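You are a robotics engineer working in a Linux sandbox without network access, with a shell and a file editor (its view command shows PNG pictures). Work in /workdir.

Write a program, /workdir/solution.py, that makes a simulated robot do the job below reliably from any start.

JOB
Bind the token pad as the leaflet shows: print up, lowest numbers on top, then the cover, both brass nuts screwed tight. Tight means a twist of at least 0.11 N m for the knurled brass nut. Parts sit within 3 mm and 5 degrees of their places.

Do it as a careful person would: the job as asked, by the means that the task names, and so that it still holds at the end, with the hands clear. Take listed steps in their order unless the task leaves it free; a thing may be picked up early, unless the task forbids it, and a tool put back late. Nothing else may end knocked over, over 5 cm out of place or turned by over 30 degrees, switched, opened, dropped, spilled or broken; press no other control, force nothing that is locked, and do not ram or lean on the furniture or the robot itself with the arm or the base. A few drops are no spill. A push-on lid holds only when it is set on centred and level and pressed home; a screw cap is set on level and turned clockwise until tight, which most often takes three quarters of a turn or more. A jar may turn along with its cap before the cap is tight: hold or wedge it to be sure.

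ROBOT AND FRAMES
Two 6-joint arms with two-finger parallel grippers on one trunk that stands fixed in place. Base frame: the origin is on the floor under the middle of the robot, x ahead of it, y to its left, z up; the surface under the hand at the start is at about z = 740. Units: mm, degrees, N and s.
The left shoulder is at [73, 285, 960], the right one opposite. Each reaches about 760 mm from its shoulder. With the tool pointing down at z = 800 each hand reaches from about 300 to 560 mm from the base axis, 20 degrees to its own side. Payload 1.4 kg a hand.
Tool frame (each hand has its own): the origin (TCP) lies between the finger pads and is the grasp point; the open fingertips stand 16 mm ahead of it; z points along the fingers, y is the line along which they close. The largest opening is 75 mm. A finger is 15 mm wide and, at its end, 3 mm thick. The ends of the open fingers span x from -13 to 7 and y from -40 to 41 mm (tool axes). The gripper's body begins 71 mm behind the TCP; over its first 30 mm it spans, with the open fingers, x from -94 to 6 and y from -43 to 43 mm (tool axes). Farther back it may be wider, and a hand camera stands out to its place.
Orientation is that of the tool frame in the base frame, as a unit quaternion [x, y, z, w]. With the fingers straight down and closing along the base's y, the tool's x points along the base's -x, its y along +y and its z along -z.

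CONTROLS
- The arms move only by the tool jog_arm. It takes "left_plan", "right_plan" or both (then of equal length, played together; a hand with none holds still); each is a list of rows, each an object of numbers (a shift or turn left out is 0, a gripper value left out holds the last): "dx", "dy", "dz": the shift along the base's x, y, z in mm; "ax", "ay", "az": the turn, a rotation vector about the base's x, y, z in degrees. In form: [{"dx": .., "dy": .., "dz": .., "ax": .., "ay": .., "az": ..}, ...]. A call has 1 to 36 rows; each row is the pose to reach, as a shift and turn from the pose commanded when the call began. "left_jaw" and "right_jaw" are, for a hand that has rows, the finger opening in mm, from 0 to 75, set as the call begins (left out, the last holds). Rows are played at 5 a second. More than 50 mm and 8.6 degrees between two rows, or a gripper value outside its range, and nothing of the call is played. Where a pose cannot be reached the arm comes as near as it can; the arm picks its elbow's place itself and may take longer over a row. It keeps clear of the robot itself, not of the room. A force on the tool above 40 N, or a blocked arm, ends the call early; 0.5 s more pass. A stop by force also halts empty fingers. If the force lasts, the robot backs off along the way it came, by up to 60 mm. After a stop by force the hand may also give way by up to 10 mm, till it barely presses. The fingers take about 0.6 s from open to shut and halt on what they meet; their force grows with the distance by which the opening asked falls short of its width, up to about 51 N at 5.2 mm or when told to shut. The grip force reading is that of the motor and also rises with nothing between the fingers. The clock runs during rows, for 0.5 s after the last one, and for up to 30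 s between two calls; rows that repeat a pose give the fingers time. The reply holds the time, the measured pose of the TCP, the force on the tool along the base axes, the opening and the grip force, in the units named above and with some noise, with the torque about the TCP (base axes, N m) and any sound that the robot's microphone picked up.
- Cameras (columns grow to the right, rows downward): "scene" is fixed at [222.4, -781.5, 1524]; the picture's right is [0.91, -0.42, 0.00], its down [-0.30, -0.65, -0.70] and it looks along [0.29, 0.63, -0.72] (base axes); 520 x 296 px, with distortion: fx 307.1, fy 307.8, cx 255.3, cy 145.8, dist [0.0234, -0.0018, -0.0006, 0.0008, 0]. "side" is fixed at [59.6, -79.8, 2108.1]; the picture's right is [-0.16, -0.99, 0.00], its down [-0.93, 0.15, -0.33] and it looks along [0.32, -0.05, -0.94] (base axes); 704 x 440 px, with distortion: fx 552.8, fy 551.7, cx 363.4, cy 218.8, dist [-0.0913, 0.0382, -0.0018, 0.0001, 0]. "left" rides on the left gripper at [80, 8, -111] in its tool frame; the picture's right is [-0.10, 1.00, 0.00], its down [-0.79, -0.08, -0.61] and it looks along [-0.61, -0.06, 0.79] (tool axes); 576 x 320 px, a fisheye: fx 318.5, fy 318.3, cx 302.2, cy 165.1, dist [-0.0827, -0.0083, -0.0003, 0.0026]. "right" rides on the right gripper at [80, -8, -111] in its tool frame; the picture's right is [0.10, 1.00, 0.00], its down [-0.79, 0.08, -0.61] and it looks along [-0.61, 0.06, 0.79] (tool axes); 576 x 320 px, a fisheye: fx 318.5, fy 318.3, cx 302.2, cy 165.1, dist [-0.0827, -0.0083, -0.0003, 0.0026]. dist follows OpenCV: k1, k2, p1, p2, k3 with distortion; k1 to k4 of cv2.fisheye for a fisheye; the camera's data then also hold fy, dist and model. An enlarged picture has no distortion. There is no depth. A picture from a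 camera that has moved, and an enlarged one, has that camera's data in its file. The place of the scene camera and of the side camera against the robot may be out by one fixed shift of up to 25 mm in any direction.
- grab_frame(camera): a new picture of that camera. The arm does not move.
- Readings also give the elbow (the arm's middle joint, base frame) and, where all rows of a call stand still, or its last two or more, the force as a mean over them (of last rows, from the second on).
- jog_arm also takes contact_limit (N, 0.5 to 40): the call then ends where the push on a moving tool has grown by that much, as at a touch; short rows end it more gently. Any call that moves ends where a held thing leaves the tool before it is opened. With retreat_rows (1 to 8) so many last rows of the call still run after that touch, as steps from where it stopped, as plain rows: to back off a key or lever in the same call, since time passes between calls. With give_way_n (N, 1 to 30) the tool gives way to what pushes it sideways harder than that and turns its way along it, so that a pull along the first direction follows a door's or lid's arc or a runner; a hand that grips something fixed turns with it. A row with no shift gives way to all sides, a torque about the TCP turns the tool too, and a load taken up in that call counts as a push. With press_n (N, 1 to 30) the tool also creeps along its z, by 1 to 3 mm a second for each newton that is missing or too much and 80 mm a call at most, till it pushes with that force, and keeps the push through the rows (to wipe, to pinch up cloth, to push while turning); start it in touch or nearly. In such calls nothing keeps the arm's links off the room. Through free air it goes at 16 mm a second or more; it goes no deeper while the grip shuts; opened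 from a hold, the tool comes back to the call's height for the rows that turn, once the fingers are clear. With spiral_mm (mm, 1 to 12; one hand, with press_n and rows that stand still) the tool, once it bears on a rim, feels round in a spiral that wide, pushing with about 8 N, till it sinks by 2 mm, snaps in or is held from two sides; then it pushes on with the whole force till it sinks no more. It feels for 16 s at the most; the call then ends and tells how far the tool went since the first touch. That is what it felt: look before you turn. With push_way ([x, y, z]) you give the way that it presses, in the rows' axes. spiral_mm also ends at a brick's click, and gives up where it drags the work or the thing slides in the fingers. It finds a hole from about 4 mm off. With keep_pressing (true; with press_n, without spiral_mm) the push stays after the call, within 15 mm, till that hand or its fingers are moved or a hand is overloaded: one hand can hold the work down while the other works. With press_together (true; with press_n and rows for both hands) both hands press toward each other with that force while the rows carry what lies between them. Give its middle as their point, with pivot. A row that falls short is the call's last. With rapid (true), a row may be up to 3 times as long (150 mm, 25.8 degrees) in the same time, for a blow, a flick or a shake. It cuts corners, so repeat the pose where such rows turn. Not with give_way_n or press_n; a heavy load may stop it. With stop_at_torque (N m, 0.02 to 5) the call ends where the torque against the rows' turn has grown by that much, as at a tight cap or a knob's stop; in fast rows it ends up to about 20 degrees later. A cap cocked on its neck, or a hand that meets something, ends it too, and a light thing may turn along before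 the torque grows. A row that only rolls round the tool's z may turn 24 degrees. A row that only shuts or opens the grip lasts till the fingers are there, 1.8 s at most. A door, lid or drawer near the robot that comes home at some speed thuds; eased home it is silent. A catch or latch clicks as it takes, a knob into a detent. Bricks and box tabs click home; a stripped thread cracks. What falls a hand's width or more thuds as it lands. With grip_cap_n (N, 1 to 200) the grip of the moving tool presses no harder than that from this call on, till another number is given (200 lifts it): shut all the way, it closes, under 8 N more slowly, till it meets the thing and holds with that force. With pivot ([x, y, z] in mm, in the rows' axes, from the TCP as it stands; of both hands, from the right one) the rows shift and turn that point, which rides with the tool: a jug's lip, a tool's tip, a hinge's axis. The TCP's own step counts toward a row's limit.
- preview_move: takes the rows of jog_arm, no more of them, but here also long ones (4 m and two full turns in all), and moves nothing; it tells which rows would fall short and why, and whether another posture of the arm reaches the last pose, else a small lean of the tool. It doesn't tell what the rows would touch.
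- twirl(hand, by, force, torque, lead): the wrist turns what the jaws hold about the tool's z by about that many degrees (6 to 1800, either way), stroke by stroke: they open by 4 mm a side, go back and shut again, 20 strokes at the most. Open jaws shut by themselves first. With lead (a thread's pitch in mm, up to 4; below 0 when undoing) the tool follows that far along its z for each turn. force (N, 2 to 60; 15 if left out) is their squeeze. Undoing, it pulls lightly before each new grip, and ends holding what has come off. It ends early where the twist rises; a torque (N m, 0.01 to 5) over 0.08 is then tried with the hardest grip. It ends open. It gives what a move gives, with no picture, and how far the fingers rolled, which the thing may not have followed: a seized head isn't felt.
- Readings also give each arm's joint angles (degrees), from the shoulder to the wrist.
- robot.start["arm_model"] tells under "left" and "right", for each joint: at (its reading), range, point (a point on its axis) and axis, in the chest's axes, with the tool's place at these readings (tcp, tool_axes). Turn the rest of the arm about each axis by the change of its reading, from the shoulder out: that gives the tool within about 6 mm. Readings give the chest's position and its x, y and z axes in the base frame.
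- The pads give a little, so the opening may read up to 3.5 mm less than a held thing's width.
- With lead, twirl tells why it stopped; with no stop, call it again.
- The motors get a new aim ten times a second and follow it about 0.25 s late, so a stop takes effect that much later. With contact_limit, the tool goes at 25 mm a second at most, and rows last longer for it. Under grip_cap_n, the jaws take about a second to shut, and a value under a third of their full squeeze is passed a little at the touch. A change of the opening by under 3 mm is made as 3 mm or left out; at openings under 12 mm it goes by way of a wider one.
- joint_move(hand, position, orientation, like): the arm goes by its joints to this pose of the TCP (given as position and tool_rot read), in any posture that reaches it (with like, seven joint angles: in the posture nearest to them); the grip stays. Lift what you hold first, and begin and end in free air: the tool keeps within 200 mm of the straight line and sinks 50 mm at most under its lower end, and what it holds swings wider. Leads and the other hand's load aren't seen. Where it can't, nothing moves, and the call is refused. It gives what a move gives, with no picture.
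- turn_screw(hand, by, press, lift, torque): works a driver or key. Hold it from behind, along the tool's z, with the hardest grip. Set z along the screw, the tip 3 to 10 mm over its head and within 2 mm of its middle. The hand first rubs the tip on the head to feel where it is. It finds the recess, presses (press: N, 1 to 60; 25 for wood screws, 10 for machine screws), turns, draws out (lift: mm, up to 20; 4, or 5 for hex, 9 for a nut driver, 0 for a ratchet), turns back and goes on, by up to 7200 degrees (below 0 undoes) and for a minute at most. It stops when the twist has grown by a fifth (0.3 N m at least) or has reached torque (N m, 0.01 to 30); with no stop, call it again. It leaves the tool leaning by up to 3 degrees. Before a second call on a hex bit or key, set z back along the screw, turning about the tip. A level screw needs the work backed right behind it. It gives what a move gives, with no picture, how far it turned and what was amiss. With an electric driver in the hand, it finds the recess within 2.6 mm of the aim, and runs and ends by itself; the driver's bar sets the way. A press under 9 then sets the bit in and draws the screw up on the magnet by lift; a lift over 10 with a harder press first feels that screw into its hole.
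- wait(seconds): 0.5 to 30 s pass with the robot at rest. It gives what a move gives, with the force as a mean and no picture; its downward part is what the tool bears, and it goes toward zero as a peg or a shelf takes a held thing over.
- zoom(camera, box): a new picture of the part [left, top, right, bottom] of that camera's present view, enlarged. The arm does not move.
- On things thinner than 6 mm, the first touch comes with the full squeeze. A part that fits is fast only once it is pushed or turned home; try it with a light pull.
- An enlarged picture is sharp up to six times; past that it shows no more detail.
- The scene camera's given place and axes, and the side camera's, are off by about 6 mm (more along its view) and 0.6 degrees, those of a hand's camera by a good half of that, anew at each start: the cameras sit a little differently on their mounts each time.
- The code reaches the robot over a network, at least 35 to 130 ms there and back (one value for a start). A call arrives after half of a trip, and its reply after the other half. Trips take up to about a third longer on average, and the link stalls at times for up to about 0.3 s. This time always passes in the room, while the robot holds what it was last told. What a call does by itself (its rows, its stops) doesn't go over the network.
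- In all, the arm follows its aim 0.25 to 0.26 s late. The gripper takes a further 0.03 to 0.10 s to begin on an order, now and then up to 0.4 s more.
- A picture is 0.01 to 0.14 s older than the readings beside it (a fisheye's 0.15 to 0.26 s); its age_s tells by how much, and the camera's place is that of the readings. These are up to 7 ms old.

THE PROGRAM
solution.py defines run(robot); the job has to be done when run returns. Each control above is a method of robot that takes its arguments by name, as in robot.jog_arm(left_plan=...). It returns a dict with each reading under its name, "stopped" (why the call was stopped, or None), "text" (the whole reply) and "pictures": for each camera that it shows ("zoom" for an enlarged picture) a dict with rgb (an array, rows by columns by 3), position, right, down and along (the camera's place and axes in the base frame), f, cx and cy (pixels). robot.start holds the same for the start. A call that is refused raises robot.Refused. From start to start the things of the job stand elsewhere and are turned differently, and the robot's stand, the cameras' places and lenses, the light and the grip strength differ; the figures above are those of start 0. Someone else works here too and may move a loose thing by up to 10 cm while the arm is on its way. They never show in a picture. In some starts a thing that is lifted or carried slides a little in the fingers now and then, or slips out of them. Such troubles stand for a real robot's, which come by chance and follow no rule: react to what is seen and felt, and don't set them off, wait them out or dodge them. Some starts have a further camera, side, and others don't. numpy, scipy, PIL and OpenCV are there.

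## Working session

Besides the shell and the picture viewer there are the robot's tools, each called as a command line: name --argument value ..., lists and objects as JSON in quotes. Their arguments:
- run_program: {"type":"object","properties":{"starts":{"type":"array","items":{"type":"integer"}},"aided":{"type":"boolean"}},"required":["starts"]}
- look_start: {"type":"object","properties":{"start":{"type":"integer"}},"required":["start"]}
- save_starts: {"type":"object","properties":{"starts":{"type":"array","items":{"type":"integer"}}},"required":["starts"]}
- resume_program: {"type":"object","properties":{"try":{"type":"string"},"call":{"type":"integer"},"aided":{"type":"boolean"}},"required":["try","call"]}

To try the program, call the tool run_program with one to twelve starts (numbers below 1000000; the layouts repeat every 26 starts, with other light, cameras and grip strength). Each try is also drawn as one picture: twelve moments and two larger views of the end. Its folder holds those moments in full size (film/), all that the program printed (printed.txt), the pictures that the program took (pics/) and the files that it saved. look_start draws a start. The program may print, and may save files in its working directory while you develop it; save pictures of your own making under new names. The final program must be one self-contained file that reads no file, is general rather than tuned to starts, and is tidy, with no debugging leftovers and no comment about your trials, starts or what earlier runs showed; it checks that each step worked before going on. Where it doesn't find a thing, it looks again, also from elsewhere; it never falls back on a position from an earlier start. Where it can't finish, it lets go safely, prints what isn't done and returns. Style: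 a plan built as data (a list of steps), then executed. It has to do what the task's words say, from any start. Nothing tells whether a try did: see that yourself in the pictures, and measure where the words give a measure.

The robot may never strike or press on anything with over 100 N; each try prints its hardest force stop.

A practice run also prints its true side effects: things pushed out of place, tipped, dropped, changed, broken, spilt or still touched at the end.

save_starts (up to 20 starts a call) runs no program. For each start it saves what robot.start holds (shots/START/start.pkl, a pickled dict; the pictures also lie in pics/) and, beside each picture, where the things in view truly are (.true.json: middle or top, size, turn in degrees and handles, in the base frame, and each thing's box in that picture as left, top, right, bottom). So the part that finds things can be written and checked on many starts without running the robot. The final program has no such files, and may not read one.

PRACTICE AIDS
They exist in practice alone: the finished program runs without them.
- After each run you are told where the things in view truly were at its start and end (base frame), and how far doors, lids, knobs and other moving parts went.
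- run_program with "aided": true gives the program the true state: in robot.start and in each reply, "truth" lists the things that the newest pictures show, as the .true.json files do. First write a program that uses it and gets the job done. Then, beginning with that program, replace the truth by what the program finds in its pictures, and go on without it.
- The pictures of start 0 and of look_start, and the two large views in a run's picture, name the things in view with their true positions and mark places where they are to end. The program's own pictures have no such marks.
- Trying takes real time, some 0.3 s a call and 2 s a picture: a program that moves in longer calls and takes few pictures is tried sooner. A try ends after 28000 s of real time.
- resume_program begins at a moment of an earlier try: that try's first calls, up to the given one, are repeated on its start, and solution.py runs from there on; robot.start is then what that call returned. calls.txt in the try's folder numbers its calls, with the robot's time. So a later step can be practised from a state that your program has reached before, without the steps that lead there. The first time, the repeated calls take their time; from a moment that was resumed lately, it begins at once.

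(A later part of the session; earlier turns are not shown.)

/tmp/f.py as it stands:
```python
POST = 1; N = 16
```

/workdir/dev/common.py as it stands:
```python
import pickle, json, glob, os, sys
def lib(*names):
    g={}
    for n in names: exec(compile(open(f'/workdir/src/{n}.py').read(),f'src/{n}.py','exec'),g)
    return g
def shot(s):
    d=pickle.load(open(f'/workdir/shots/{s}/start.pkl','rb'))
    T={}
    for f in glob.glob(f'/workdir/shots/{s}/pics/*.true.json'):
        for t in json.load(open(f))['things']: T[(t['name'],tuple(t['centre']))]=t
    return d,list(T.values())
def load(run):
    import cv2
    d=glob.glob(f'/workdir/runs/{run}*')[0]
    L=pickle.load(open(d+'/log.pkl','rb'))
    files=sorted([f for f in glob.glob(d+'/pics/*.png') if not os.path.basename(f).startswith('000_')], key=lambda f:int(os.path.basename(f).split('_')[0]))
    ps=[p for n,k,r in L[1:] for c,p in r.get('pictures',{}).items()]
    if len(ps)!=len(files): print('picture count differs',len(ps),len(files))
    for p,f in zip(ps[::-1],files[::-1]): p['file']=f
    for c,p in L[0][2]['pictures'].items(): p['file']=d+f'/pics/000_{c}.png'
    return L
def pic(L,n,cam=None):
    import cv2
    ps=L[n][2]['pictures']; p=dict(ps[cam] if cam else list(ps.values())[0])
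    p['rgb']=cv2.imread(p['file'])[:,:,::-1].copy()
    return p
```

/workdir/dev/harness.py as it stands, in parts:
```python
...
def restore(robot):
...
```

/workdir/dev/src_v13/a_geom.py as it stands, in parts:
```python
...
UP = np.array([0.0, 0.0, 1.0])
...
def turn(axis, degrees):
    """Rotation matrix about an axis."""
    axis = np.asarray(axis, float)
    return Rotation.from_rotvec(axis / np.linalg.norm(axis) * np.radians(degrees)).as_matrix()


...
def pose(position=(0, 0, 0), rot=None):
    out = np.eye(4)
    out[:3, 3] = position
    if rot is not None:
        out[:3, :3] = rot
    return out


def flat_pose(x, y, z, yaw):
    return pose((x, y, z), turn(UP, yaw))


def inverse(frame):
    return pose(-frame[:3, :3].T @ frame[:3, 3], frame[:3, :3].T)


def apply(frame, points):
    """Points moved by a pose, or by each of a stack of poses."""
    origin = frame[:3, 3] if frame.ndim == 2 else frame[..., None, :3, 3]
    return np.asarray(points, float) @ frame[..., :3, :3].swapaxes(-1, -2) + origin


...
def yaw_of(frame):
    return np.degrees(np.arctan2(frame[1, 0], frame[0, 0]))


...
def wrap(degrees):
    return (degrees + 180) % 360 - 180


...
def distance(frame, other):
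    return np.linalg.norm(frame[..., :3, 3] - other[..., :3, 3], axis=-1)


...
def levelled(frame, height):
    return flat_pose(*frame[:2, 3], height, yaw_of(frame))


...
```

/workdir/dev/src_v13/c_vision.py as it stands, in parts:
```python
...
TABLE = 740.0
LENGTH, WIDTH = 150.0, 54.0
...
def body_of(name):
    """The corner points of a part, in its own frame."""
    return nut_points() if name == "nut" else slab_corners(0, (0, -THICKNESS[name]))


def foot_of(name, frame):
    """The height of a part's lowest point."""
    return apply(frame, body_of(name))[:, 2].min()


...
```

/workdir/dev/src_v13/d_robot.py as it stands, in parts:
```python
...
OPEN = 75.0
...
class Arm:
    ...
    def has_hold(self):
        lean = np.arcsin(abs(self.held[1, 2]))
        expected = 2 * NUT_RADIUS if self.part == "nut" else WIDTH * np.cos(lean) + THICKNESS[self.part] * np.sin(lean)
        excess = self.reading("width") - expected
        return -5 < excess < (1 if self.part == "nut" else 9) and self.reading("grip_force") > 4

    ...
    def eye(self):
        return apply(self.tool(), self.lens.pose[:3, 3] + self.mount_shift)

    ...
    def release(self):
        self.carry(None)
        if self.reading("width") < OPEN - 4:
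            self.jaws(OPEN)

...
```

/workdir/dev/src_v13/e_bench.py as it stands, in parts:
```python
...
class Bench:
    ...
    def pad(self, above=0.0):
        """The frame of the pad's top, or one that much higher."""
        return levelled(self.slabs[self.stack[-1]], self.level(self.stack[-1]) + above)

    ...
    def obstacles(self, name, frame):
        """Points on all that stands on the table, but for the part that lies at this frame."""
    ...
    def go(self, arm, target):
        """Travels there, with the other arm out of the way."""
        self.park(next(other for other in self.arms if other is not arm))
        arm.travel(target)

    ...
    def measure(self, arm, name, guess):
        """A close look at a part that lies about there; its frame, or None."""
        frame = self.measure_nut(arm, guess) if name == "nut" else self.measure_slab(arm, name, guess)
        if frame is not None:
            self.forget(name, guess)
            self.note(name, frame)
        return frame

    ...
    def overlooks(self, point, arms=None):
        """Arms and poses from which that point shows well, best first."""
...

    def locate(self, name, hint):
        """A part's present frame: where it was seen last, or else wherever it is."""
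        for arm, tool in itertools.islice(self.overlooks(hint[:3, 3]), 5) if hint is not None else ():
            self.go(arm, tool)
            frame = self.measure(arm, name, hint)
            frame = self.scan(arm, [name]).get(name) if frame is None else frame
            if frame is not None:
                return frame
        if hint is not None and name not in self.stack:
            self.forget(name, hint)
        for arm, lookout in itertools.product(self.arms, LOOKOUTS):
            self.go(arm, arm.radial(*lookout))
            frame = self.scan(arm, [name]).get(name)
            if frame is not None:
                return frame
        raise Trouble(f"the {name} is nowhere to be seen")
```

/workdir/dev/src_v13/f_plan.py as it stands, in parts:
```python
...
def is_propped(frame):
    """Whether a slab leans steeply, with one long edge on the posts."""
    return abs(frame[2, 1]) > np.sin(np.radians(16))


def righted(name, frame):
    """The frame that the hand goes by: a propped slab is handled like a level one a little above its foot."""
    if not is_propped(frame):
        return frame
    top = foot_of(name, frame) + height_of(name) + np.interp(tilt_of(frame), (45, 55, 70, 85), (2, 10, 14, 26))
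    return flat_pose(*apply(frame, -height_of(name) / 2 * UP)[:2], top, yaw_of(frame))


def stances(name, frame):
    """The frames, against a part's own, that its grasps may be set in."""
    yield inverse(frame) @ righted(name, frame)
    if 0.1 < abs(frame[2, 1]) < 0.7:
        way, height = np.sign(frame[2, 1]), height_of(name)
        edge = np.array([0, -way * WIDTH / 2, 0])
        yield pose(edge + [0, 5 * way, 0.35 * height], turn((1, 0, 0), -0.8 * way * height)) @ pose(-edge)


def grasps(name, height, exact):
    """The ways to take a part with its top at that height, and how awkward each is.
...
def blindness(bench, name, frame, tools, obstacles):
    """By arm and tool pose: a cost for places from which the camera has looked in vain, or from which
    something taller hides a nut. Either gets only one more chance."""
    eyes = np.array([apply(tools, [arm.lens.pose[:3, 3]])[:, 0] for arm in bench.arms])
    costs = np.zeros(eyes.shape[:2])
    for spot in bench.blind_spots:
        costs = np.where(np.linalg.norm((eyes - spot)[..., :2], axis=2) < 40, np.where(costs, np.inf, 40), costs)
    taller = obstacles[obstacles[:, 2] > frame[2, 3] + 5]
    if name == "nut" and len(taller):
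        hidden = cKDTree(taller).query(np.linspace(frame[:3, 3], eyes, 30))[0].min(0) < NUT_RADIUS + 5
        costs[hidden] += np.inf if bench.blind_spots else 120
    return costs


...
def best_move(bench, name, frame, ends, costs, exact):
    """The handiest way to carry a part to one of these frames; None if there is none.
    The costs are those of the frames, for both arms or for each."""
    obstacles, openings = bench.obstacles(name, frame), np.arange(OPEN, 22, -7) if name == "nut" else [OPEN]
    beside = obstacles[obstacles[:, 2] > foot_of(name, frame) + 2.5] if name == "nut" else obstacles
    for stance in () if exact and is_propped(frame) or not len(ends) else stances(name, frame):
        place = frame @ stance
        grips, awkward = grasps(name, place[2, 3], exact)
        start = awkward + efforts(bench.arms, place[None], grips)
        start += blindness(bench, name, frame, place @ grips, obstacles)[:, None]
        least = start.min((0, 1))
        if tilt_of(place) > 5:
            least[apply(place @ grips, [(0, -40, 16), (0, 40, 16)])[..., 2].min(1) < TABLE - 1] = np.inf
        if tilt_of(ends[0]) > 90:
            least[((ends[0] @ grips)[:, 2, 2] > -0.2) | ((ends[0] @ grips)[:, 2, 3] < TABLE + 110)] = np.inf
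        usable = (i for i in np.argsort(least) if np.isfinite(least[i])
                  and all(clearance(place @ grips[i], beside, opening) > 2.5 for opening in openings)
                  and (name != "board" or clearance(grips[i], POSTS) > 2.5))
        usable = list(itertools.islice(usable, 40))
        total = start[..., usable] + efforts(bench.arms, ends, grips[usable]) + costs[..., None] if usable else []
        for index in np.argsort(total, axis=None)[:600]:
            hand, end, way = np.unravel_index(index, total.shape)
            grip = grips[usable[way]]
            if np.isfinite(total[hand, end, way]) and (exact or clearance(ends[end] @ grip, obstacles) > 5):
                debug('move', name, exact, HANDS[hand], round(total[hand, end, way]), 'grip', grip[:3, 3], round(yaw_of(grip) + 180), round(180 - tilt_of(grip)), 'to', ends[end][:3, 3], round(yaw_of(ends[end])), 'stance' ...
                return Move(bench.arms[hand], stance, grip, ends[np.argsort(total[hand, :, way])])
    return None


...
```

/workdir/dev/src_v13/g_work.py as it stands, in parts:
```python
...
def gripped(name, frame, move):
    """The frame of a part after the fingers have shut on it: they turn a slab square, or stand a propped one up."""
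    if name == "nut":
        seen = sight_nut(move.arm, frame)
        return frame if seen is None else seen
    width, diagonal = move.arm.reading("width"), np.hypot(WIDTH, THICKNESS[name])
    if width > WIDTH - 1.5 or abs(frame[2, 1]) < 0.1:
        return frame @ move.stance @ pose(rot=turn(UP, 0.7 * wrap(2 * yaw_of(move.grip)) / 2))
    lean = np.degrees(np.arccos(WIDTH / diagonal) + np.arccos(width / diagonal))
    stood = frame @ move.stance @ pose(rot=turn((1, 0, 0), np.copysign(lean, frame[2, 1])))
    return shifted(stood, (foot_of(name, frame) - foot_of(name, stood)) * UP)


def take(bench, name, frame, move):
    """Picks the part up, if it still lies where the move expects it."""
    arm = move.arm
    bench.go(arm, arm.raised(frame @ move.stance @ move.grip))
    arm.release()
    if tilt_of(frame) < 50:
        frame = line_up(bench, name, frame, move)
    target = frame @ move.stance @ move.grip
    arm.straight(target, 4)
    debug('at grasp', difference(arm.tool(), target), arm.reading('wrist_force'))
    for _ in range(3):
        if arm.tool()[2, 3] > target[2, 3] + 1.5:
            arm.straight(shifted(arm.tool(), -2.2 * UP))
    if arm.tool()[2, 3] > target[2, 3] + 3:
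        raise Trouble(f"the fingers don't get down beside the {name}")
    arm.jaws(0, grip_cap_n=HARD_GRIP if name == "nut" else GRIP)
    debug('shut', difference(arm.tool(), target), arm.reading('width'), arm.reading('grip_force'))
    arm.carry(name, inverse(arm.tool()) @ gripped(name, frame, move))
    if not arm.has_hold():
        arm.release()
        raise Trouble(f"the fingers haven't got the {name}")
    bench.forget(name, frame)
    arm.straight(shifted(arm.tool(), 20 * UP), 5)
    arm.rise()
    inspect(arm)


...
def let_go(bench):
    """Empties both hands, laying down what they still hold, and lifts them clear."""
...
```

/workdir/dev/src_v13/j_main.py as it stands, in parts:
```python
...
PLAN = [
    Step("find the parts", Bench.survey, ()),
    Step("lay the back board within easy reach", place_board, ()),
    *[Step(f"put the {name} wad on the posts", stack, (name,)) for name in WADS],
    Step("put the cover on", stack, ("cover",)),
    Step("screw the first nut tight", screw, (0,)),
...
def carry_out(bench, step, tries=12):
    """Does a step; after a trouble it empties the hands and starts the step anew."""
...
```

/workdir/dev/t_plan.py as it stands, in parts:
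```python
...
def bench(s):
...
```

run_program --starts '[118,119,120,121,122,123,124,125,126,127,128,129]'

```text
start 118: the program ran to its end; ended at 1477 s after 873 calls; force stops 0; side effects: none; picture: runs/089_start118/film.png
truly, at the start (base frame, mm): back board middle [482.0, -190.0, 767.0], turned -93.0 degrees; blue token wad middle [665.0, 80.0, 745.0], turned 161.0 degrees; green token wad middle [489.0, -477.0, 745.0], turned -71.0 degrees; yellow token wad middle [337.0, -20.0, 745.0], turned 11.0 degrees; pink token wad middle [628.0, -400.0, 745.0], turned 72.0 degrees; red pad cover middle [607.0, -90.0, 755.0], turned -80.0 degrees; knurled brass nut middle [485.0, -43.0, 745.0], turned -89.0 degrees; knurled brass nut middle [465.0, -328.0, 745.0], turned 79.0 degrees
truly, at the end (base frame, mm): back board middle [449.0, -172.0, 767.0], turned 109.0 degrees; blue token wad middle [449.0, -172.0, 749.0], turned 109.0 degrees; green token wad middle [449.0, -171.0, 759.0], turned 109.0 degrees; yellow token wad middle [449.0, -172.0, 769.0], turned 109.0 degrees; pink token wad middle [449.0, -171.0, 779.0], turned 109.0 degrees; red pad cover middle [449.0, -172.0, 785.0], turned 109.0 degrees; knurled brass nut middle [450.0, -226.0, 792.0], turned 25.0 degrees; knurled brass nut middle [416.0, -128.0, 792.0], turned -179.0 degrees
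Done: the pad is bound
real 1670 calls 873

start 119: the program ran to its end; ended at 1695 s after 970 calls; force stops 0; side effects: none; picture: runs/089_start119/film.png
truly, at the start (base frame, mm): back board middle [400.0, -106.0, 767.0], turned -121.0 degrees; blue token wad middle [571.0, 43.0, 745.0], turned -75.0 degrees; green token wad middle [483.0, -292.0, 745.0], turned 29.0 degrees; yellow token wad middle [563.0, 222.0, 745.0], turned 64.0 degrees; pink token wad middle [682.0, -455.0, 745.0], turned -176.0 degrees; red pad cover middle [664.0, -89.0, 755.0], turned -93.0 degrees; knurled brass nut middle [394.0, 76.0, 745.0], turned 125.0 degrees; knurled brass nut middle [663.0, -270.0, 745.0], turned 132.0 degrees
truly, at the end (base frame, mm): back board middle [410.0, -100.0, 767.0], turned -142.0 degrees; blue token wad middle [410.0, -99.0, 749.0], turned -142.0 degrees; green token wad middle [410.0, -100.0, 759.0], turned -142.0 degrees; yellow token wad middle [410.0, -99.0, 769.0], turned -142.0 degrees; pink token wad middle [410.0, -99.0, 779.0], turned -142.0 degrees; red pad cover middle [410.0, -99.0, 785.0], turned -141.0 degrees; knurled brass nut middle [461.0, -81.0, 792.0], turned 28.0 degrees; knurled brass nut middle [380.0, -145.0, 792.0], turned 72.0 degrees
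Trouble: the blue slipped from the right hand
Trouble: the yellow slipped from the left hand
Done: the pad is bound
real 1840 calls 970

start 120: the program ran to its end; ended at 1780 s after 1096 calls; force stops 0; side effects: none; picture: runs/089_start120/film.png
truly, at the start (base frame, mm): back board middle [519.0, -85.0, 767.0], turned -76.0 degrees; blue token wad middle [336.0, 141.0, 745.0], turned 133.0 degrees; green token wad middle [351.0, -183.0, 745.0], turned -19.0 degrees; yellow token wad middle [376.0, -30.0, 745.0], turned 108.0 degrees; pink token wad middle [549.0, -299.0, 745.0], turned 61.0 degrees; red pad cover middle [611.0, -73.0, 755.0], turned -92.0 degrees; knurled brass nut middle [498.0, 126.0, 745.0], turned 97.0 degrees; knurled brass nut middle [669.0, -332.0, 745.0], turned 136.0 degrees
truly, at the end (base frame, mm): back board middle [451.0, -298.0, 767.0], turned 16.0 degrees; blue token wad middle [451.0, -298.0, 749.0], turned 16.0 degrees; green token wad middle [451.0, -298.0, 759.0], turned 16.0 degrees; yellow token wad middle [451.0, -299.0, 769.0], turned 15.0 degrees; pink token wad middle [451.0, -298.0, 779.0], turned 16.0 degrees; red pad cover middle [451.0, -298.0, 785.0], turned 16.0 degrees; knurled brass nut middle [497.0, -268.0, 792.0], turned -180.0 degrees; knurled brass nut middle [397.0, -296.0, 792.0], turned 23.0 degrees
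Trouble: the fingers have missed the nut
Trouble: the left hand can't reach that far
Done: the pad is bound
real 1984 calls 1096

start 121: the program ran to its end; ended at 1670 s after 982 calls; force stops 0; side effects: none; picture: runs/089_start121/film.png
truly, at the start (base frame, mm): back board middle [516.0, -98.0, 767.0], turned -119.0 degrees; blue token wad middle [578.0, 242.0, 745.0], turned -112.0 degrees; green token wad middle [317.0, -237.0, 745.0], turned 26.0 degrees; yellow token wad middle [424.0, 82.0, 745.0], turned -112.0 degrees; pink token wad middle [535.0, -440.0, 745.0], turned 53.0 degrees; red pad cover middle [683.0, -171.0, 755.0], turned -65.0 degrees; knurled brass nut middle [380.0, 249.0, 745.0], turned -68.0 degrees; knurled brass nut middle [519.0, -207.0, 745.0], turned 57.0 degrees; cover rest middle [683.0, -171.0, 747.0], turned -65.0 degrees
truly, at the end (base frame, mm): back board middle [444.0, -73.0, 767.0], turned 168.0 degrees; blue token wad middle [444.0, -72.0, 749.0], turned 168.0 degrees; green token wad middle [444.0, -73.0, 759.0], turned 169.0 degrees; yellow token wad middle [444.0, -73.0, 769.0], turned 168.0 degrees; pink token wad middle [444.0, -73.0, 779.0], turned 169.0 degrees; red pad cover middle [444.0, -73.0, 785.0], turned 169.0 degrees; knurled brass nut middle [389.0, -79.0, 792.0], turned 19.0 degrees; knurled brass nut middle [491.0, -100.0, 792.0], turned -169.0 degrees
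Trouble: the board slipped from the right hand
Trouble: the pink has slid to the fingers' ends
Trouble: the pink slipped from the right hand
Done: the pad is bound
real 1835 calls 982

start 122: the program ran to its end; ended at 1636 s after 977 calls; force stops 0; side effects: none; picture: runs/089_start122/film.png
truly, at the start (base frame, mm): back board middle [434.0, 162.0, 767.0], turned -21.0 degrees; blue token wad middle [616.0, 91.0, 745.0], turned -166.0 degrees; green token wad middle [402.0, -330.0, 745.0], turned -83.0 degrees; yellow token wad middle [321.0, -8.0, 745.0], turned 161.0 degrees; pink token wad middle [620.0, -262.0, 745.0], turned -49.0 degrees; red pad cover middle [531.0, -60.0, 755.0], turned -111.0 degrees; knurled brass nut middle [567.0, 212.0, 745.0], turned -7.0 degrees; knurled brass nut middle [585.0, -499.0, 745.0], turned -168.0 degrees; cover rest middle [531.0, -60.0, 747.0], turned -111.0 degrees
truly, at the end (base frame, mm): back board middle [440.0, 164.0, 767.0], turned -33.0 degrees; blue token wad middle [440.0, 163.0, 749.0], turned -33.0 degrees; green token wad middle [440.0, 163.0, 759.0], turned -33.0 degrees; yellow token wad middle [440.0, 164.0, 769.0], turned -32.0 degrees; pink token wad middle [440.0, 164.0, 779.0], turned -32.0 degrees; red pad cover middle [440.0, 164.0, 785.0], turned -33.0 degrees; knurled brass nut middle [406.0, 206.0, 792.0], turned -60.0 degrees; knurled brass nut middle [493.0, 150.0, 792.0], turned 150.0 degrees
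Trouble: the yellow isn't where it was
Done: the pad is bound
real 1775 calls 977

start 123: the program ran to its end; ended at 1556 s after 895 calls; force stops 0; side effects: none; picture: runs/089_start123/film.png
truly, at the start (base frame, mm): back board middle [485.0, 65.0, 767.0], turned -132.0 degrees; blue token wad middle [615.0, 340.0, 745.0], turned -54.0 degrees; green token wad middle [364.0, -203.0, 745.0], turned -73.0 degrees; yellow token wad middle [404.0, 311.0, 745.0], turned -74.0 degrees; pink token wad middle [617.0, -106.0, 745.0], turned 44.0 degrees; red pad cover middle [635.0, 130.0, 755.0], turned -62.0 degrees; knurled brass nut middle [490.0, 337.0, 745.0], turned -36.0 degrees; knurled brass nut middle [254.0, 30.0, 745.0], turned -75.0 degrees
truly, at the end (base frame, mm): back board middle [418.0, 88.0, 767.0], turned 48.0 degrees; blue token wad middle [418.0, 88.0, 749.0], turned 48.0 degrees; green token wad middle [419.0, 88.0, 759.0], turned 48.0 degrees; yellow token wad middle [418.0, 87.0, 769.0], turned 48.0 degrees; pink token wad middle [418.0, 87.0, 779.0], turned 48.0 degrees; red pad cover middle [418.0, 87.0, 785.0], turned 48.0 degrees; knurled brass nut middle [441.0, 138.0, 792.0], turned 32.0 degrees; knurled brass nut middle [371.0, 60.0, 792.0], turned -2.0 degrees
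Done: the pad is bound
real 1750 calls 895

start 124: the program ran to its end; ended at 1586 s after 925 calls; force stops 0; side effects: none; picture: runs/089_start124/film.png
truly, at the start (base frame, mm): back board middle [479.0, -94.0, 767.0], turned 146.0 degrees; blue token wad middle [635.0, 127.0, 745.0], turned -104.0 degrees; green token wad middle [370.0, -351.0, 745.0], turned 29.0 degrees; yellow token wad middle [400.0, 198.0, 745.0], turned 58.0 degrees; pink token wad middle [592.0, -368.0, 745.0], turned 15.0 degrees; red pad cover middle [630.0, -59.0, 755.0], turned -87.0 degrees; knurled brass nut middle [402.0, 58.0, 745.0], turned 20.0 degrees; knurled brass nut middle [588.0, -267.0, 745.0], turned 42.0 degrees
truly, at the end (base frame, mm): back board middle [436.0, -82.0, 767.0], turned 111.0 degrees; blue token wad middle [437.0, -82.0, 749.0], turned 111.0 degrees; green token wad middle [437.0, -83.0, 759.0], turned 111.0 degrees; yellow token wad middle [436.0, -83.0, 769.0], turned 111.0 degrees; pink token wad middle [436.0, -83.0, 779.0], turned 111.0 degrees; red pad cover middle [436.0, -83.0, 785.0], turned 111.0 degrees; knurled brass nut middle [439.0, -137.0, 792.0], turned -49.0 degrees; knurled brass nut middle [402.0, -40.0, 792.0], turned 120.0 degrees
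Trouble: the cover slipped from the right hand
Done: the pad is bound
real 1711 calls 925

start 125: the program ran to its end; ended at 1740 s after 1022 calls; force stops 0; side effects: none; picture: runs/089_start125/film.png
truly, at the start (base frame, mm): back board middle [463.0, 4.0, 767.0], turned -91.0 degrees; blue token wad middle [619.0, 367.0, 745.0], turned -17.0 degrees; green token wad middle [333.0, -40.0, 745.0], turned -103.0 degrees; yellow token wad middle [376.0, 205.0, 745.0], turned -62.0 degrees; pink token wad middle [644.0, -168.0, 745.0], turned 90.0 degrees; red pad cover middle [603.0, 35.0, 755.0], turned -103.0 degrees; knurled brass nut middle [512.0, 199.0, 745.0], turned -40.0 degrees; knurled brass nut middle [411.0, -136.0, 745.0], turned 117.0 degrees
truly, at the end (base frame, mm): back board middle [478.0, 76.0, 767.0], turned 41.0 degrees; blue token wad middle [477.0, 76.0, 749.0], turned 41.0 degrees; green token wad middle [477.0, 76.0, 759.0], turned 41.0 degrees; yellow token wad middle [477.0, 76.0, 769.0], turned 41.0 degrees; pink token wad middle [477.0, 76.0, 779.0], turned 41.0 degrees; red pad cover middle [477.0, 76.0, 785.0], turned 41.0 degrees; knurled brass nut middle [427.0, 55.0, 792.0], turned -106.0 degrees; knurled brass nut middle [506.0, 123.0, 792.0], turned -146.0 degrees
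Trouble: the blue isn't where it was
Trouble: the cover slipped from the left hand
Trouble: the cover slipped from the left hand
Done: the pad is bound
real 1928 calls 1022

start 126: the program ran to its end; ended at 1635 s after 955 calls; force stops 0; side effects: none; picture: runs/089_start126/film.png
truly, at the start (base frame, mm): back board middle [463.0, -104.0, 767.0], turned 64.0 degrees; blue token wad middle [603.0, 103.0, 745.0], turned -25.0 degrees; green token wad middle [368.0, -287.0, 745.0], turned -88.0 degrees; yellow token wad middle [394.0, 68.0, 745.0], turned -170.0 degrees; pink token wad middle [615.0, -313.0, 745.0], turned -148.0 degrees; red pad cover middle [572.0, -116.0, 755.0], turned -89.0 degrees; knurled brass nut middle [466.0, 321.0, 745.0], turned 39.0 degrees; knurled brass nut middle [307.0, -362.0, 745.0], turned -15.0 degrees; cover rest middle [572.0, -116.0, 747.0], turned -89.0 degrees
truly, at the end (base frame, mm): back board middle [458.0, -75.0, 767.0], turned 95.0 degrees; blue token wad middle [458.0, -75.0, 749.0], turned 95.0 degrees; green token wad middle [458.0, -75.0, 759.0], turned 95.0 degrees; yellow token wad middle [458.0, -75.0, 769.0], turned 95.0 degrees; pink token wad middle [458.0, -75.0, 779.0], turned 96.0 degrees; red pad cover middle [458.0, -75.0, 785.0], turned 96.0 degrees; knurled brass nut middle [436.0, -25.0, 792.0], turned -136.0 degrees; knurled brass nut middle [446.0, -128.0, 792.0], turned 29.0 degrees; cover rest middle [572.0, -116.0, 747.0], turned -89.0 degrees
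Trouble: the blue isn't where it was
Done: the pad is bound
real 1819 calls 955

start 127: the program ran to its end; ended at 1789 s after 1002 calls; force stops 0; side effects: none; picture: runs/089_start127/film.png
truly, at the start (base frame, mm): back board middle [424.0, 137.0, 767.0], turned 173.0 degrees; blue token wad middle [481.0, 21.0, 745.0], turned -154.0 degrees; green token wad middle [419.0, -198.0, 745.0], turned -147.0 degrees; yellow token wad middle [373.0, 333.0, 745.0], turned -151.0 degrees; pink token wad middle [683.0, -328.0, 745.0], turned -71.0 degrees; red pad cover middle [615.0, 12.0, 755.0], turned -91.0 degrees; knurled brass nut middle [667.0, 318.0, 745.0], turned 22.0 degrees; knurled brass nut middle [359.0, -381.0, 745.0], turned -68.0 degrees; cover rest middle [615.0, 12.0, 747.0], turned -91.0 degrees; leaflet middle [764.0, 41.0, 873.0], turned -89.0 degrees
truly, at the end (base frame, mm): back board middle [410.0, 153.0, 767.0], turned -125.0 degrees; blue token wad middle [410.0, 153.0, 749.0], turned -125.0 degrees; green token wad middle [410.0, 153.0, 759.0], turned -125.0 degrees; yellow token wad middle [410.0, 154.0, 769.0], turned -125.0 degrees; pink token wad middle [410.0, 153.0, 779.0], turned -125.0 degrees; red pad cover middle [410.0, 154.0, 785.0], turned -125.0 degrees; knurled brass nut middle [454.0, 186.0, 792.0], turned 93.0 degrees; knurled brass nut middle [394.0, 101.0, 792.0], turned -122.0 degrees
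Trouble: the board slipped from the left hand
Trouble: the blue isn't where it was
Trouble: the blue slipped from the left hand
Done: the pad is bound
real 1943 calls 1002

start 128: the program ran to its end; ended at 903 s after 521 calls; force stops 0; side effects: none; picture: runs/089_start128/film.png
truly, at the start (base frame, mm): back board middle [498.0, -142.0, 767.0], turned -93.0 degrees; blue token wad middle [523.0, 46.0, 745.0], turned -15.0 degrees; green token wad middle [316.0, -178.0, 745.0], turned 153.0 degrees; yellow token wad middle [271.0, -7.0, 745.0], turned 85.0 degrees; pink token wad middle [526.0, -451.0, 745.0], turned -103.0 degrees; red pad cover middle [621.0, -182.0, 755.0], turned -89.0 degrees; knurled brass nut middle [681.0, 51.0, 745.0], turned -55.0 degrees; knurled brass nut middle [305.0, -348.0, 745.0], turned 10.0 degrees
truly, at the end (base frame, mm): back board middle [424.0, -134.0, 767.0], turned 79.0 degrees; blue token wad middle [425.0, -135.0, 749.0], turned 79.0 degrees; green token wad middle [425.0, -135.0, 759.0], turned 79.0 degrees; yellow token wad middle [424.0, -135.0, 769.0], turned 79.0 degrees; pink token wad middle [424.0, -135.0, 779.0], turned 79.0 degrees; red pad cover middle [470.0, -105.0, 767.0], turned 92.0 degrees; knurled brass nut middle [681.0, 51.0, 745.0], turned -55.0 degrees; knurled brass nut middle [305.0, -348.0, 745.0], turned 10.0 degrees; cover rest middle [621.0, -182.0, 747.0], turned -89.0 degrees
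Trouble: the yellow slipped from the right hand
Trouble: the yellow slipped from the right hand
Trouble: the cover slipped from the right hand
Trouble: the fingers haven't got the cover
Trouble: the fingers don't get down beside the cover
Trouble: the fingers don't get down beside the cover
Trouble: the fingers don't get down beside the cover
Trouble: the fingers don't get down beside the cover
Trouble: the fingers don't get down beside the cover
Trouble: the fingers don't get down beside the cover
Trouble: the fingers don't get down beside the cover
Trouble: the fingers don't get down beside the cover
Trouble: the fingers don't get down beside the cover
Trouble: the fingers don't get down beside the cover
Not done: put the cover on; screw the first nut tight; screw the second nut tight
real 836 calls 521

start 129: the program ran to its end; ended at 1734 s after 999 calls; force stops 0; side effects: none; picture: runs/089_start129/film.png
truly, at the start (base frame, mm): back board middle [474.0, 164.0, 767.0], turned -167.0 degrees; blue token wad middle [550.0, 17.0, 745.0], turned 177.0 degrees; green token wad middle [476.0, -229.0, 745.0], turned -41.0 degrees; yellow token wad middle [716.0, 185.0, 745.0], turned 2.0 degrees; pink token wad middle [451.0, -70.0, 745.0], turned 3.0 degrees; red pad cover middle [623.0, -130.0, 755.0], turned -111.0 degrees; knurled brass nut middle [480.0, 245.0, 745.0], turned 122.0 degrees; knurled brass nut middle [653.0, -278.0, 745.0], turned -62.0 degrees
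truly, at the end (base frame, mm): back board middle [425.0, 149.0, 767.0], turned 91.0 degrees; blue token wad middle [424.0, 149.0, 749.0], turned 92.0 degrees; green token wad middle [424.0, 148.0, 759.0], turned 91.0 degrees; yellow token wad middle [425.0, 149.0, 769.0], turned 92.0 degrees; pink token wad middle [425.0, 149.0, 779.0], turned 92.0 degrees; red pad cover middle [424.0, 149.0, 785.0], turned 92.0 degrees; knurled brass nut middle [409.0, 97.0, 792.0], turned 73.0 degrees; knurled brass nut middle [406.0, 201.0, 792.0], turned 74.0 degrees
Trouble: the blue isn't where it was
Done: the pad is bound
real 1974 calls 999
```

```bash
cd /workdir; for d in runs/089*; do echo $d $(grep "RESULT nut" $d/dbg.txt | cut -d' ' -f4,5 | tr '\n' ';'); done; n=$(grep -n "cover slipped" runs/089_start128/dbg.txt | cut -d: -f1); sed -n "$((n-8)),$((n+75))p" runs/089_start128/dbg.txt | grep -v -E " cal |cover False" | cut -c1-160 | head -60
```

```text
runs/089_start118 0 1.36;0 1.75;
runs/089_start119 0 1.76;0 2.02;
runs/089_start120 0 1.63;0 1.74;
runs/089_start121 0 1.1;0 1.85;
runs/089_start122 0 2.08;0 1.68;
runs/089_start123 0 1.96;0 1.62;
runs/089_start124 0 1.72;0 1.72;
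runs/089_start125 0 1.74;0 1.52;
runs/089_start126 0 1.92;0 1.64;
runs/089_start127 0 1.98;0 1.65;
runs/089_start128
runs/089_start129 0 2.12;0 1.75;
394 shut [-1.23 -1.72  1.05 -0.13  0.29 -0.02] 53.0 15.9
398 fit cover True [1.   1.   0.61 0.75 0.81 0.75] [ 486.55 -301.83  820.02] 159.85 tilt 0.89 []
398 inhand [ 0.42  2.65  0.12  0.05 -0.06 -0.14]
401 fit cover True [0.79 1.   0.61 0.77 0.88 0.69] [ 390.62 -188.5   843.31] 119.34 tilt 1.26 []
401 inhand [-0.05  0.04  0.06  0.26  0.09 -0.03]
402 round [ 478.83 -173.91  795.  ] tilt 0.0 score 0.9 found 1.0 err 0.06
403 round [428.16 -83.08 795.  ] tilt 0.0 score 0.9 found 1.0 err 0.069
403 posts 104.0062043240954 [ 0.03 -0.64  0.01]
Trouble: the cover slipped from the right hand
413 fit cover True [0.83 0.08 1.   0.02 0.06 0.  ] [489.86 -99.93 807.96] 118.97 tilt 83.27 [20.    0.    0.06]
413 fit cover True [0.96 1.   0.95 0.34 0.62 0.44] [497.42 -96.82 766.77] 119.13 tilt 70.82 [20.    0.58  0.08]
413 seat cover [-3.87 -3.87] 70.82078154497404 False
415 at grasp [ 1.6   0.72  2.37  0.44 -0.15 -0.1 ] [-0.4 -0.6  1.4]
417 shut [ 3.79  2.44 -2.55  0.98 -0.48  0.58] 2.4 24.1
Trouble: the fingers haven't got the cover
422 fit cover True [1.   0.88 0.98 0.48 0.5  0.38] [ 467.84 -106.11  765.96] -87.99 tilt 100.89 [20.    0.81  0.05]
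422 seat cover [-4.14 -3.96] 100.89184642877929 False
424 at grasp [ 1.64  0.74 17.93  0.3  -0.23  0.12] [-1.7 -0.1  7.6]
Trouble: the fingers don't get down beside the cover
432 fit cover True [1.   0.96 0.98 0.18 0.38 0.5 ] [ 467.84 -106.1   765.99] -88.0 tilt 100.65 [6.   0.81 0.06]
432 fit cover True [0.46 0.04 1.   0.05 0.19 0.06] [ 451.56 -105.01  781.17] -94.4 tilt 23.51 [20.    0.64  0.14]
432 fit cover True [0.58 0.   1.   0.07 0.38 0.31] [ 461.2  -105.58  775.63] -92.08 tilt 36.85 [20.    0.22  0.09]
432 fit cover True [1.   0.96 0.98 0.18 0.38 0.5 ] [ 467.84 -106.1   766.  ] -88.0 tilt 100.65 [20.    0.81  0.06]
432 seat cover [-4. -4.] 100.648585678117 False
434 at grasp [ 0.37  0.53 17.62  0.03 -0.03  0.05] [3.2 3.7 9.6]
Trouble: the fingers don't get down beside the cover
442 fit cover True [1.   0.96 0.98 0.32 0.5  0.38] [ 468.16 -105.99  766.2 ] -88.08 tilt 100.25 [6.   0.81 0.05]
442 seat cover [-3.79 -3.74] 100.24600565436313 False
444 at grasp [ 1.08  1.12 17.27  0.03 -0.03  0.13] [-3.2 -0.6 10. ]
Trouble: the fingers don't get down beside the cover
452 fit cover True [1.   0.96 0.98 0.27 0.62 0.62] [ 468.22 -106.02  766.69] -88.12 tilt 100.04 [6.   0.72 0.04]
452 seat cover [-3.35 -3.18] 100.03939535235986 False
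454 at grasp [ 1.41  0.46 17.17  0.05 -0.18  0.17] [1.6 1.6 9.7]
Trouble: the fingers don't get down beside the cover
462 fit cover True [1.   0.96 0.98 0.23 0.44 0.69] [ 468.58 -106.06  766.49] -88.14 tilt 99.76 [6.   0.61 0.04]
462 seat cover [-3.52 -3.39] 99.76411248998419 False
464 at grasp [ 2.34 -0.27 17.39 -0.04 -0.11  0.03] [3.  2.3 8.3]
Trouble: the fingers don't get down beside the cover
472 fit cover True [1.   0.96 0.98 0.32 0.38 0.56] [ 468.44 -105.98  766.19] -88.16 tilt 99.49 [6.   0.53 0.05]
472 seat cover [-3.78 -3.71] 99.49110479980749 False
474 at grasp [ 1.   -0.27 17.47  0.05 -0.19 -0.12] [1.4 0.2 9.1]
Trouble: the fingers don't get down beside the cover
482 fit cover True [1.   0.96 0.98 0.23 0.44 0.69] [ 468.65 -105.63  766.4 ] -88.23 tilt 99.37 [6.   0.61 0.05]
482 seat cover [-3.6  -3.45] 99.37082616360028 False
484 at grasp [ 0.71 -0.32 17.42  0.19 -0.01 -0.05] [0.2 1.2 7.3]
Trouble: the fingers don't get down beside the cover
492 fit cover True [1.   0.96 0.98 0.34 0.62 0.81] [ 468.53 -106.05  766.43] -88.27 tilt 99.11 [6.   0.81 0.05]
492 seat cover [-3.59 -3.37] 99.10600130492278 False
```

```bash
cd /workdir && n=$(grep -n "missed the nut" runs/089_start120/dbg.txt | cut -d: -f1); sed -n "$((n-8)),$((n+45))p" runs/089_start120/dbg.txt | grep -v -E " cal " | cut -c1-160
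```

```text
929 round [ 532.35 -272.26  801.77] tilt 0.0 score 0.8 found 0.78 err 0.115
932 regrip [ 0.04 -0.25  0.  ] [ 1.67 -0.04  1.98] 19.4
935 round [ 532.55 -271.8   802.13] tilt 0.0 score 0.79 found 0.79 err 0.104
937 regrip [0.47 0.47 0.  ] [-1.6   0.08 -0.54] 19.4
940 round [ 533.89 -271.26  799.57] tilt 0.0 score 0.8 found 0.79 err 0.162
944 regrip [-0.11  0.54  0.  ] [-0.24 -0.06 -0.74] 19.4
947 round [ 532.53 -271.52  802.03] tilt 0.0 score 0.79 found 0.76 err 0.104
950 regrip [ 0.01 -0.26  0.  ] [3.57 0.12 5.67] 0.0
Trouble: the fingers have missed the nut
955 fit cover True [0.88 1.   0.77 1.   0.   0.06] [ 492.45 -308.25  787.27] 24.04 tilt 0.14 [0.7  0.44 0.13]
957 round [ 531.38 -271.74  802.98] tilt 0.0 score 0.76 found 0.81 err 0.104
957 on post 1 [-0.03  0.14 13.56]
958 round [ 438.86 -314.08  797.27] tilt 0.0 score 0.77 found 0.71 err 0.056
958 on post 0 [-0.01 -0.15 12.5 ]
Trouble: the left hand can't reach that far
962 fit cover True [0.96 1.   0.75 1.   0.06 0.  ] [ 492.37 -308.31  787.14] 24.04 tilt 0.14 [0.7  0.44 0.12]
962 slide cover right 20 grip [-20.   0.  16.] 0 by [-45.   0.   0.] [128.65 149.  ]
966 rub [ 2.3   0.23 -2.31  0.82 -0.63  0.1 ] [ 0.1 -0.4 14.3]
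971 drag [-45.   0.  -0.] [-9.94 -0.81  0.26] [ 7.6  0.  10.7]
977 fit cover True [1.   1.   0.77 1.   0.   0.12] [ 441.51 -306.47  786.88] 22.6 tilt 0.09 [0.7  0.47 0.13]
980 fit cover True [0.83 1.   0.77 1.   0.   0.  ] [ 441.23 -306.6   786.97] 22.58 tilt 0.15 [0.7  0.42 0.12]
982 round [ 386.83 -311.06  799.48] tilt 0.0 score 0.77 found 0.74 err 0.047
982 on post 0 [-0.01 -0.2  13.02]
983 round [ 480.45 -271.26  803.58] tilt 0.0 score 0.72 found 0.79 err 0.065
983 on post 1 [-0.02  0.12 13.66]
986 round [ 484.44 -271.52  800.91] tilt 0.0 score 0.76 found 0.68 err 0.077
988 regrip [ 1.69 -0.18  0.  ] [ 0.05  0.42 -2.31] 19.8
990 stroke 186 4.43 [ 485.27 -270.33  799.37] 807.6 19.4 [ 2.  -0.4  6.6] [-0.19  0.    0.04]
995 round [ 484.67 -267.72  797.88] tilt 0.0 score 0.72 found 0.69 err 0.151
998 regrip [-0.63  1.71  0.  ] [ 0.19 -0.04  0.13] 19.4
1000 stroke 179 4.93 [ 485.18 -269.27  798.87] 809.5 19.4 [-8.1  0.1  3.4] [-0.06 -0.22  0.06]
1005 round [ 485.7  -267.66  798.39] tilt 0.0 score 0.74 found 0.69 err 0.125
1008 regrip [0.51 1.34 0.  ] [ 0.13  0.15 -1.38] 19.4
1010 stroke 180 5.42 [ 486.67 -267.76  798.38] 807.8 19.4 [ 3.6 -0.6  5.1] [-0.07 -0.12  0.09]
1015 round [ 486.28 -267.09  798.54] tilt 0.0 score 0.74 found 0.69 err 0.139
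1018 regrip [-0.39  0.77  0.  ] [0.54 1.1  1.01] 19.2
1020 stroke 28 5.5 [ 486.64 -267.23  798.3 ] 809.8 19.2 [-5.4 -1.   3.7] [ 0.12 -0.02  0.07]
1026 tighten 5.53 torque -0.015 gap 7.3 19.2 [-4.6  0.9 21.1] [ 489.85 -266.31  807.08] 58
1028 tighten 5.55 torque -0.045 gap 7.2 19.2 [-4.1  1.4 22.4] [ 490.42 -267.1   806.72] 63
1029 tighten 5.58 torque -0.005 gap 7.1 19.2 [-3.5  1.7 22.4] [ 490.84 -267.43  806.71] 63
1030 tighten 5.61 torque 0.015 gap 6.9 19.2 [-4.4 -0.2 22.1] [ 491.11 -268.01  806.51] 63
1031 tighten 5.64 torque 0.045 gap 6.8 19.2 [-6.   1.4 22. ] [ 491.68 -268.84  806.44] 63
1032 tighten 5.66 torque 0.025 gap 7.0 19.2 [ 1.8  0.  22.1] [ 491.77 -269.33  806.62] 63
1033 tighten 5.69 torque 0.015 gap 6.7 19.2 [ 1.8  0.4 22.4] [ 492.16 -270.08  806.28] 63
1034 tighten 5.72 torque -0.015 gap 6.4 19.2 [-5.8 -0.8 21.8] [ 491.71 -269.9   806.08] 63
1036 tighten 5.75 torque 0.025 gap 6.6 19.2 [ 1.1 -1.2 25.1] [ 492.05 -269.29  805.8 ] 67
1037 tighten 5.77 torque 0.015 gap 6.3 19.2 [-1.  -1.8 24.8] [ 491.85 -269.84  805.57] 67
1038 tighten 5.8 torque 0.045 gap 5.9 19.2 [-4.4 -3.1 24.9] [ 491.61 -269.83  805.16] 67
```

```bash
cd /workdir/dev && python3 v2.py 089_start128 3 0.6 1 404-432
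```

```text
(no output)
```

View /workdir/dev/t.png

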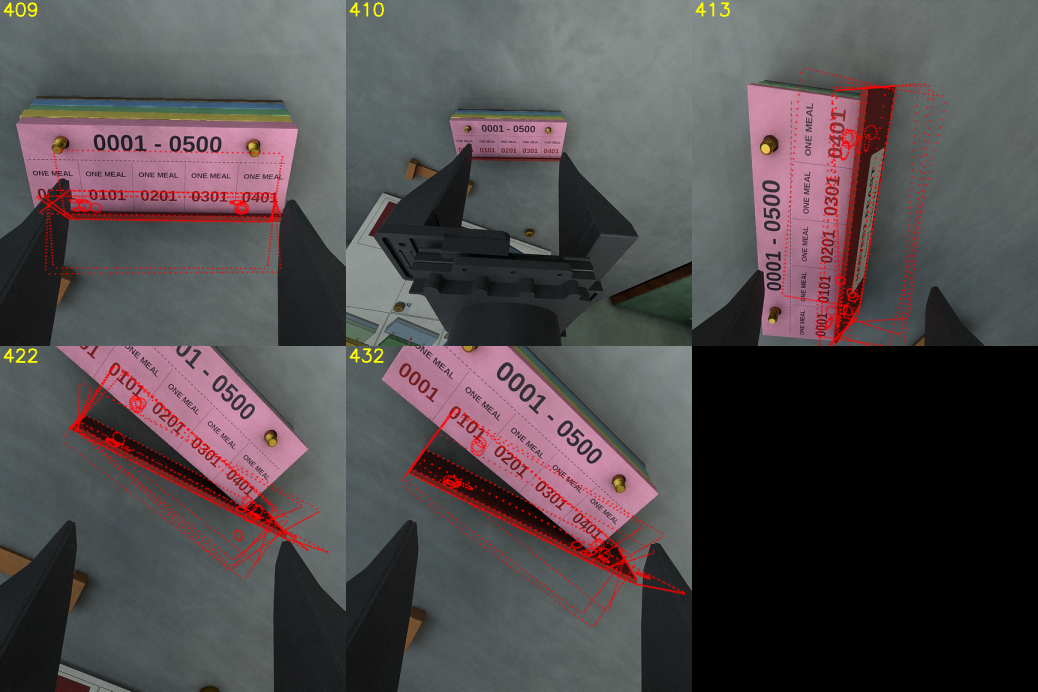

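```bash
cd /workdir && python3 - <<'P'
from dev.sub import sub
sub('src/f_plan.py',('''        yield pose(edge + [0, 5 * way, 0.35 * height], turn((1, 0, 0), -0.8 * way * height)) @ pose(-edge)
''','''        yield pose(edge + [0, 5 * way, 0.35 * height], turn((1, 0, 0), -0.8 * way * height)) @ pose(-edge)
    elif is_propped(frame):
        yield inverse(frame) @ levelled(righted(name, frame), apply(frame, body_of(name))[:, 2].max())
'''),('''    """Whether a slab leans steeply, with one long edge on the posts."""''','''    """Whether a slab leans steeply, with one long edge against the posts or the pad."""'''),
('''    obstacles, openings = bench.obstacles(name, frame), np.arange(OPEN, 22, -7) if name == "nut" else [OPEN]
''','''    obstacles, on_edge = bench.obstacles(name, frame), abs(frame[2, 1]) > 0.7 and foot_of(name, frame) < TABLE + 2.5
    openings = np.arange(OPEN, 22, -7) if name == "nut" or on_edge else [OPEN]
'''),('''a cost for places from which the camera has looked in vain, or from which
    something taller hides a nut. Either gets only one more chance."""''','''a cost for places of the camera at which a look or a grasp has failed, or from which
    something taller hides a nut. Either gets only one more chance."""'''))
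sub('src/g_work.py',('''    if width > WIDTH - 1.5 or abs(frame[2, 1]) < 0.1:
        return frame @ move.stance @ pose(rot=turn(UP, 0.7 * wrap(2 * yaw_of(move.grip)) / 2))
    lean = np.degrees(np.arccos(WIDTH / diagonal) + np.arccos(width / diagonal))
    stood = frame @ move.stance @ pose(rot=turn((1, 0, 0), np.copysign(lean, frame[2, 1])))
''','''    skew, between_fingers = wrap(2 * yaw_of(move.grip)) / 2, move.grip[:3, 3]
    if width > WIDTH - 1.5 or abs(frame[2, 1]) < 0.1:
        return frame @ move.stance @ pose(rot=turn(UP, 0.7 * skew))
    lean = np.degrees(np.arccos(WIDTH / diagonal) + np.arccos(width / diagonal))
    squared = frame @ move.stance @ pose(between_fingers, turn(UP, skew)) @ pose(-between_fingers)
    stood = squared @ pose(rot=turn((1, 0, 0), np.copysign(lean, frame[2, 1])))
'''),('''def take(bench, name, frame, move):
''','''def after_miss(bench, arm, name):
    """Notes where a grasp has failed, and looks at the slabs round the part again, as they may have moved."""
    bench.blind_spots.append(arm.eye())
    arm.release()
    for other, frame in list(bench.slabs.items()):
        if other != name and np.linalg.norm((frame[:3, 3] - bench.blind_spots[-1])[:2]) < 200:
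            bench.recheck(other)


def take(bench, name, frame, move):
'''),('''    if arm.tool()[2, 3] > target[2, 3] + 3:
        raise''','''    if arm.tool()[2, 3] > target[2, 3] + 3:
        after_miss(bench, arm, name)
        raise'''),('''    if not arm.has_hold():
        arm.release()
        raise''','''    if not arm.has_hold():
        after_miss(bench, arm, name)
        raise'''))
sub('src/g_work.py',('''    for other, frame in list(bench.slabs.items()):
        if other != name and np.linalg.norm((frame[:3, 3] - bench.blind_spots[-1])[:2]) < 200:
            bench.recheck(other)
''','''    for other in [other for other, frame in bench.slabs.items() if other != name and distance(frame, arm.tool()) < 150]:
        bench.recheck(other)
'''))
sub('src/e_bench.py',('''    def locate(self, name, hint):
''','''    def recheck(self, name):
        """Looks at a slab again; it keeps its frame if it doesn't show."""
        for arm, tool in itertools.islice(self.overlooks(self.slabs[name][:3, 3]), 3):
            self.go(arm, tool)
            if self.measure(arm, name, self.slabs[name]) is not None:
                return

    def locate(self, name, hint):
'''))
P
sed -n 402,408p runs/089_start128/calls.txt | cut -c1-100; sed -n 416,420p runs/089_start128/calls.txt | cut -c1-100
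cat > dev/x41.py <<'P'

def run(robot):
    b = restore(robot)
    for name, f in PATCH.items(): b.slabs[name] = flat_pose(*f)
    let_go(b)
    for step in PLAN[FIRST:LAST]:
        if not carry_out(b, step, 5): break
P
echo "FIRST = 6; LAST = 7; PATCH = dict(cover=(460,-130,743,119))" > /tmp/f.py; ./rs.sh 089_start128 pink5 dev/x41.py /tmp/f.py
```

```text
402 628.8 s zoom
403 629.1 s zoom
404 632.6 s jog_arm
405 634.6 s jog_arm
406 639.8 s jog_arm
407 640.8 s wait
408 641.9 s wait
416 663.8 s jog_arm
417 670.2 s jog_arm
418 672.3 s jog_arm
419 674.1 s jog_arm
420 678.7 s jog_arm
runs/089_start128/ck_pink5.pkl call 359
```

resume_program --try "089_start128" --call 405

```text
start 128: the program ran to its end; ended at 921 s after 179 calls; force stops 0; side effects: none; picture: runs/090_start128/film.png
truly, at the start (base frame, mm): back board middle [498.0, -142.0, 767.0], turned -93.0 degrees; blue token wad middle [523.0, 46.0, 745.0], turned -15.0 degrees; green token wad middle [316.0, -178.0, 745.0], turned 153.0 degrees; yellow token wad middle [271.0, -7.0, 745.0], turned 85.0 degrees; pink token wad middle [526.0, -451.0, 745.0], turned -103.0 degrees; red pad cover middle [621.0, -182.0, 755.0], turned -89.0 degrees; knurled brass nut middle [681.0, 51.0, 745.0], turned -55.0 degrees; knurled brass nut middle [305.0, -348.0, 745.0], turned 10.0 degrees
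truly, at the end (base frame, mm): back board middle [468.0, -120.0, 767.0], turned 119.0 degrees; blue token wad middle [469.0, -119.0, 749.0], turned 119.0 degrees; green token wad middle [469.0, -119.0, 759.0], turned 119.0 degrees; yellow token wad middle [469.0, -120.0, 769.0], turned 119.0 degrees; pink token wad middle [469.0, -119.0, 779.0], turned 119.0 degrees; red pad cover middle [496.0, -97.0, 766.0], turned 119.0 degrees; knurled brass nut middle [681.0, 51.0, 745.0], turned -55.0 degrees; knurled brass nut middle [305.0, -348.0, 745.0], turned 10.0 degrees; cover rest middle [621.0, -182.0, 747.0], turned -89.0 degrees
Trouble: the cover is nowhere to be seen
Trouble: the cover is nowhere to be seen
Trouble: the cover is nowhere to be seen
Trouble: the cover is nowhere to be seen
Trouble: the cover is nowhere to be seen
real 223 calls 179
```

resume_program --try "089_start128" --call 419

```text
start 128: the program ran to its end; ended at 904 s after 120 calls; force stops 0; side effects: none; picture: runs/091_start128/film.png
truly, at the start (base frame, mm): back board middle [498.0, -142.0, 767.0], turned -93.0 degrees; blue token wad middle [523.0, 46.0, 745.0], turned -15.0 degrees; green token wad middle [316.0, -178.0, 745.0], turned 153.0 degrees; yellow token wad middle [271.0, -7.0, 745.0], turned 85.0 degrees; pink token wad middle [526.0, -451.0, 745.0], turned -103.0 degrees; red pad cover middle [621.0, -182.0, 755.0], turned -89.0 degrees; knurled brass nut middle [681.0, 51.0, 745.0], turned -55.0 degrees; knurled brass nut middle [305.0, -348.0, 745.0], turned 10.0 degrees
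truly, at the end (base frame, mm): back board middle [474.0, -114.0, 767.0], turned 102.0 degrees; blue token wad middle [474.0, -115.0, 749.0], turned 101.0 degrees; green token wad middle [474.0, -115.0, 759.0], turned 102.0 degrees; yellow token wad middle [474.0, -115.0, 769.0], turned 102.0 degrees; pink token wad middle [474.0, -114.0, 779.0], turned 101.0 degrees; red pad cover middle [474.0, -114.0, 785.0], turned 102.0 degrees; knurled brass nut middle [681.0, 51.0, 745.0], turned -55.0 degrees; knurled brass nut middle [305.0, -348.0, 745.0], turned 10.0 degrees; cover rest middle [621.0, -182.0, 747.0], turned -89.0 degrees; leaflet middle [815.0, -64.0, 873.0], turned -92.0 degrees
Trouble: the fingers haven't got the cover
real 194 calls 120
```

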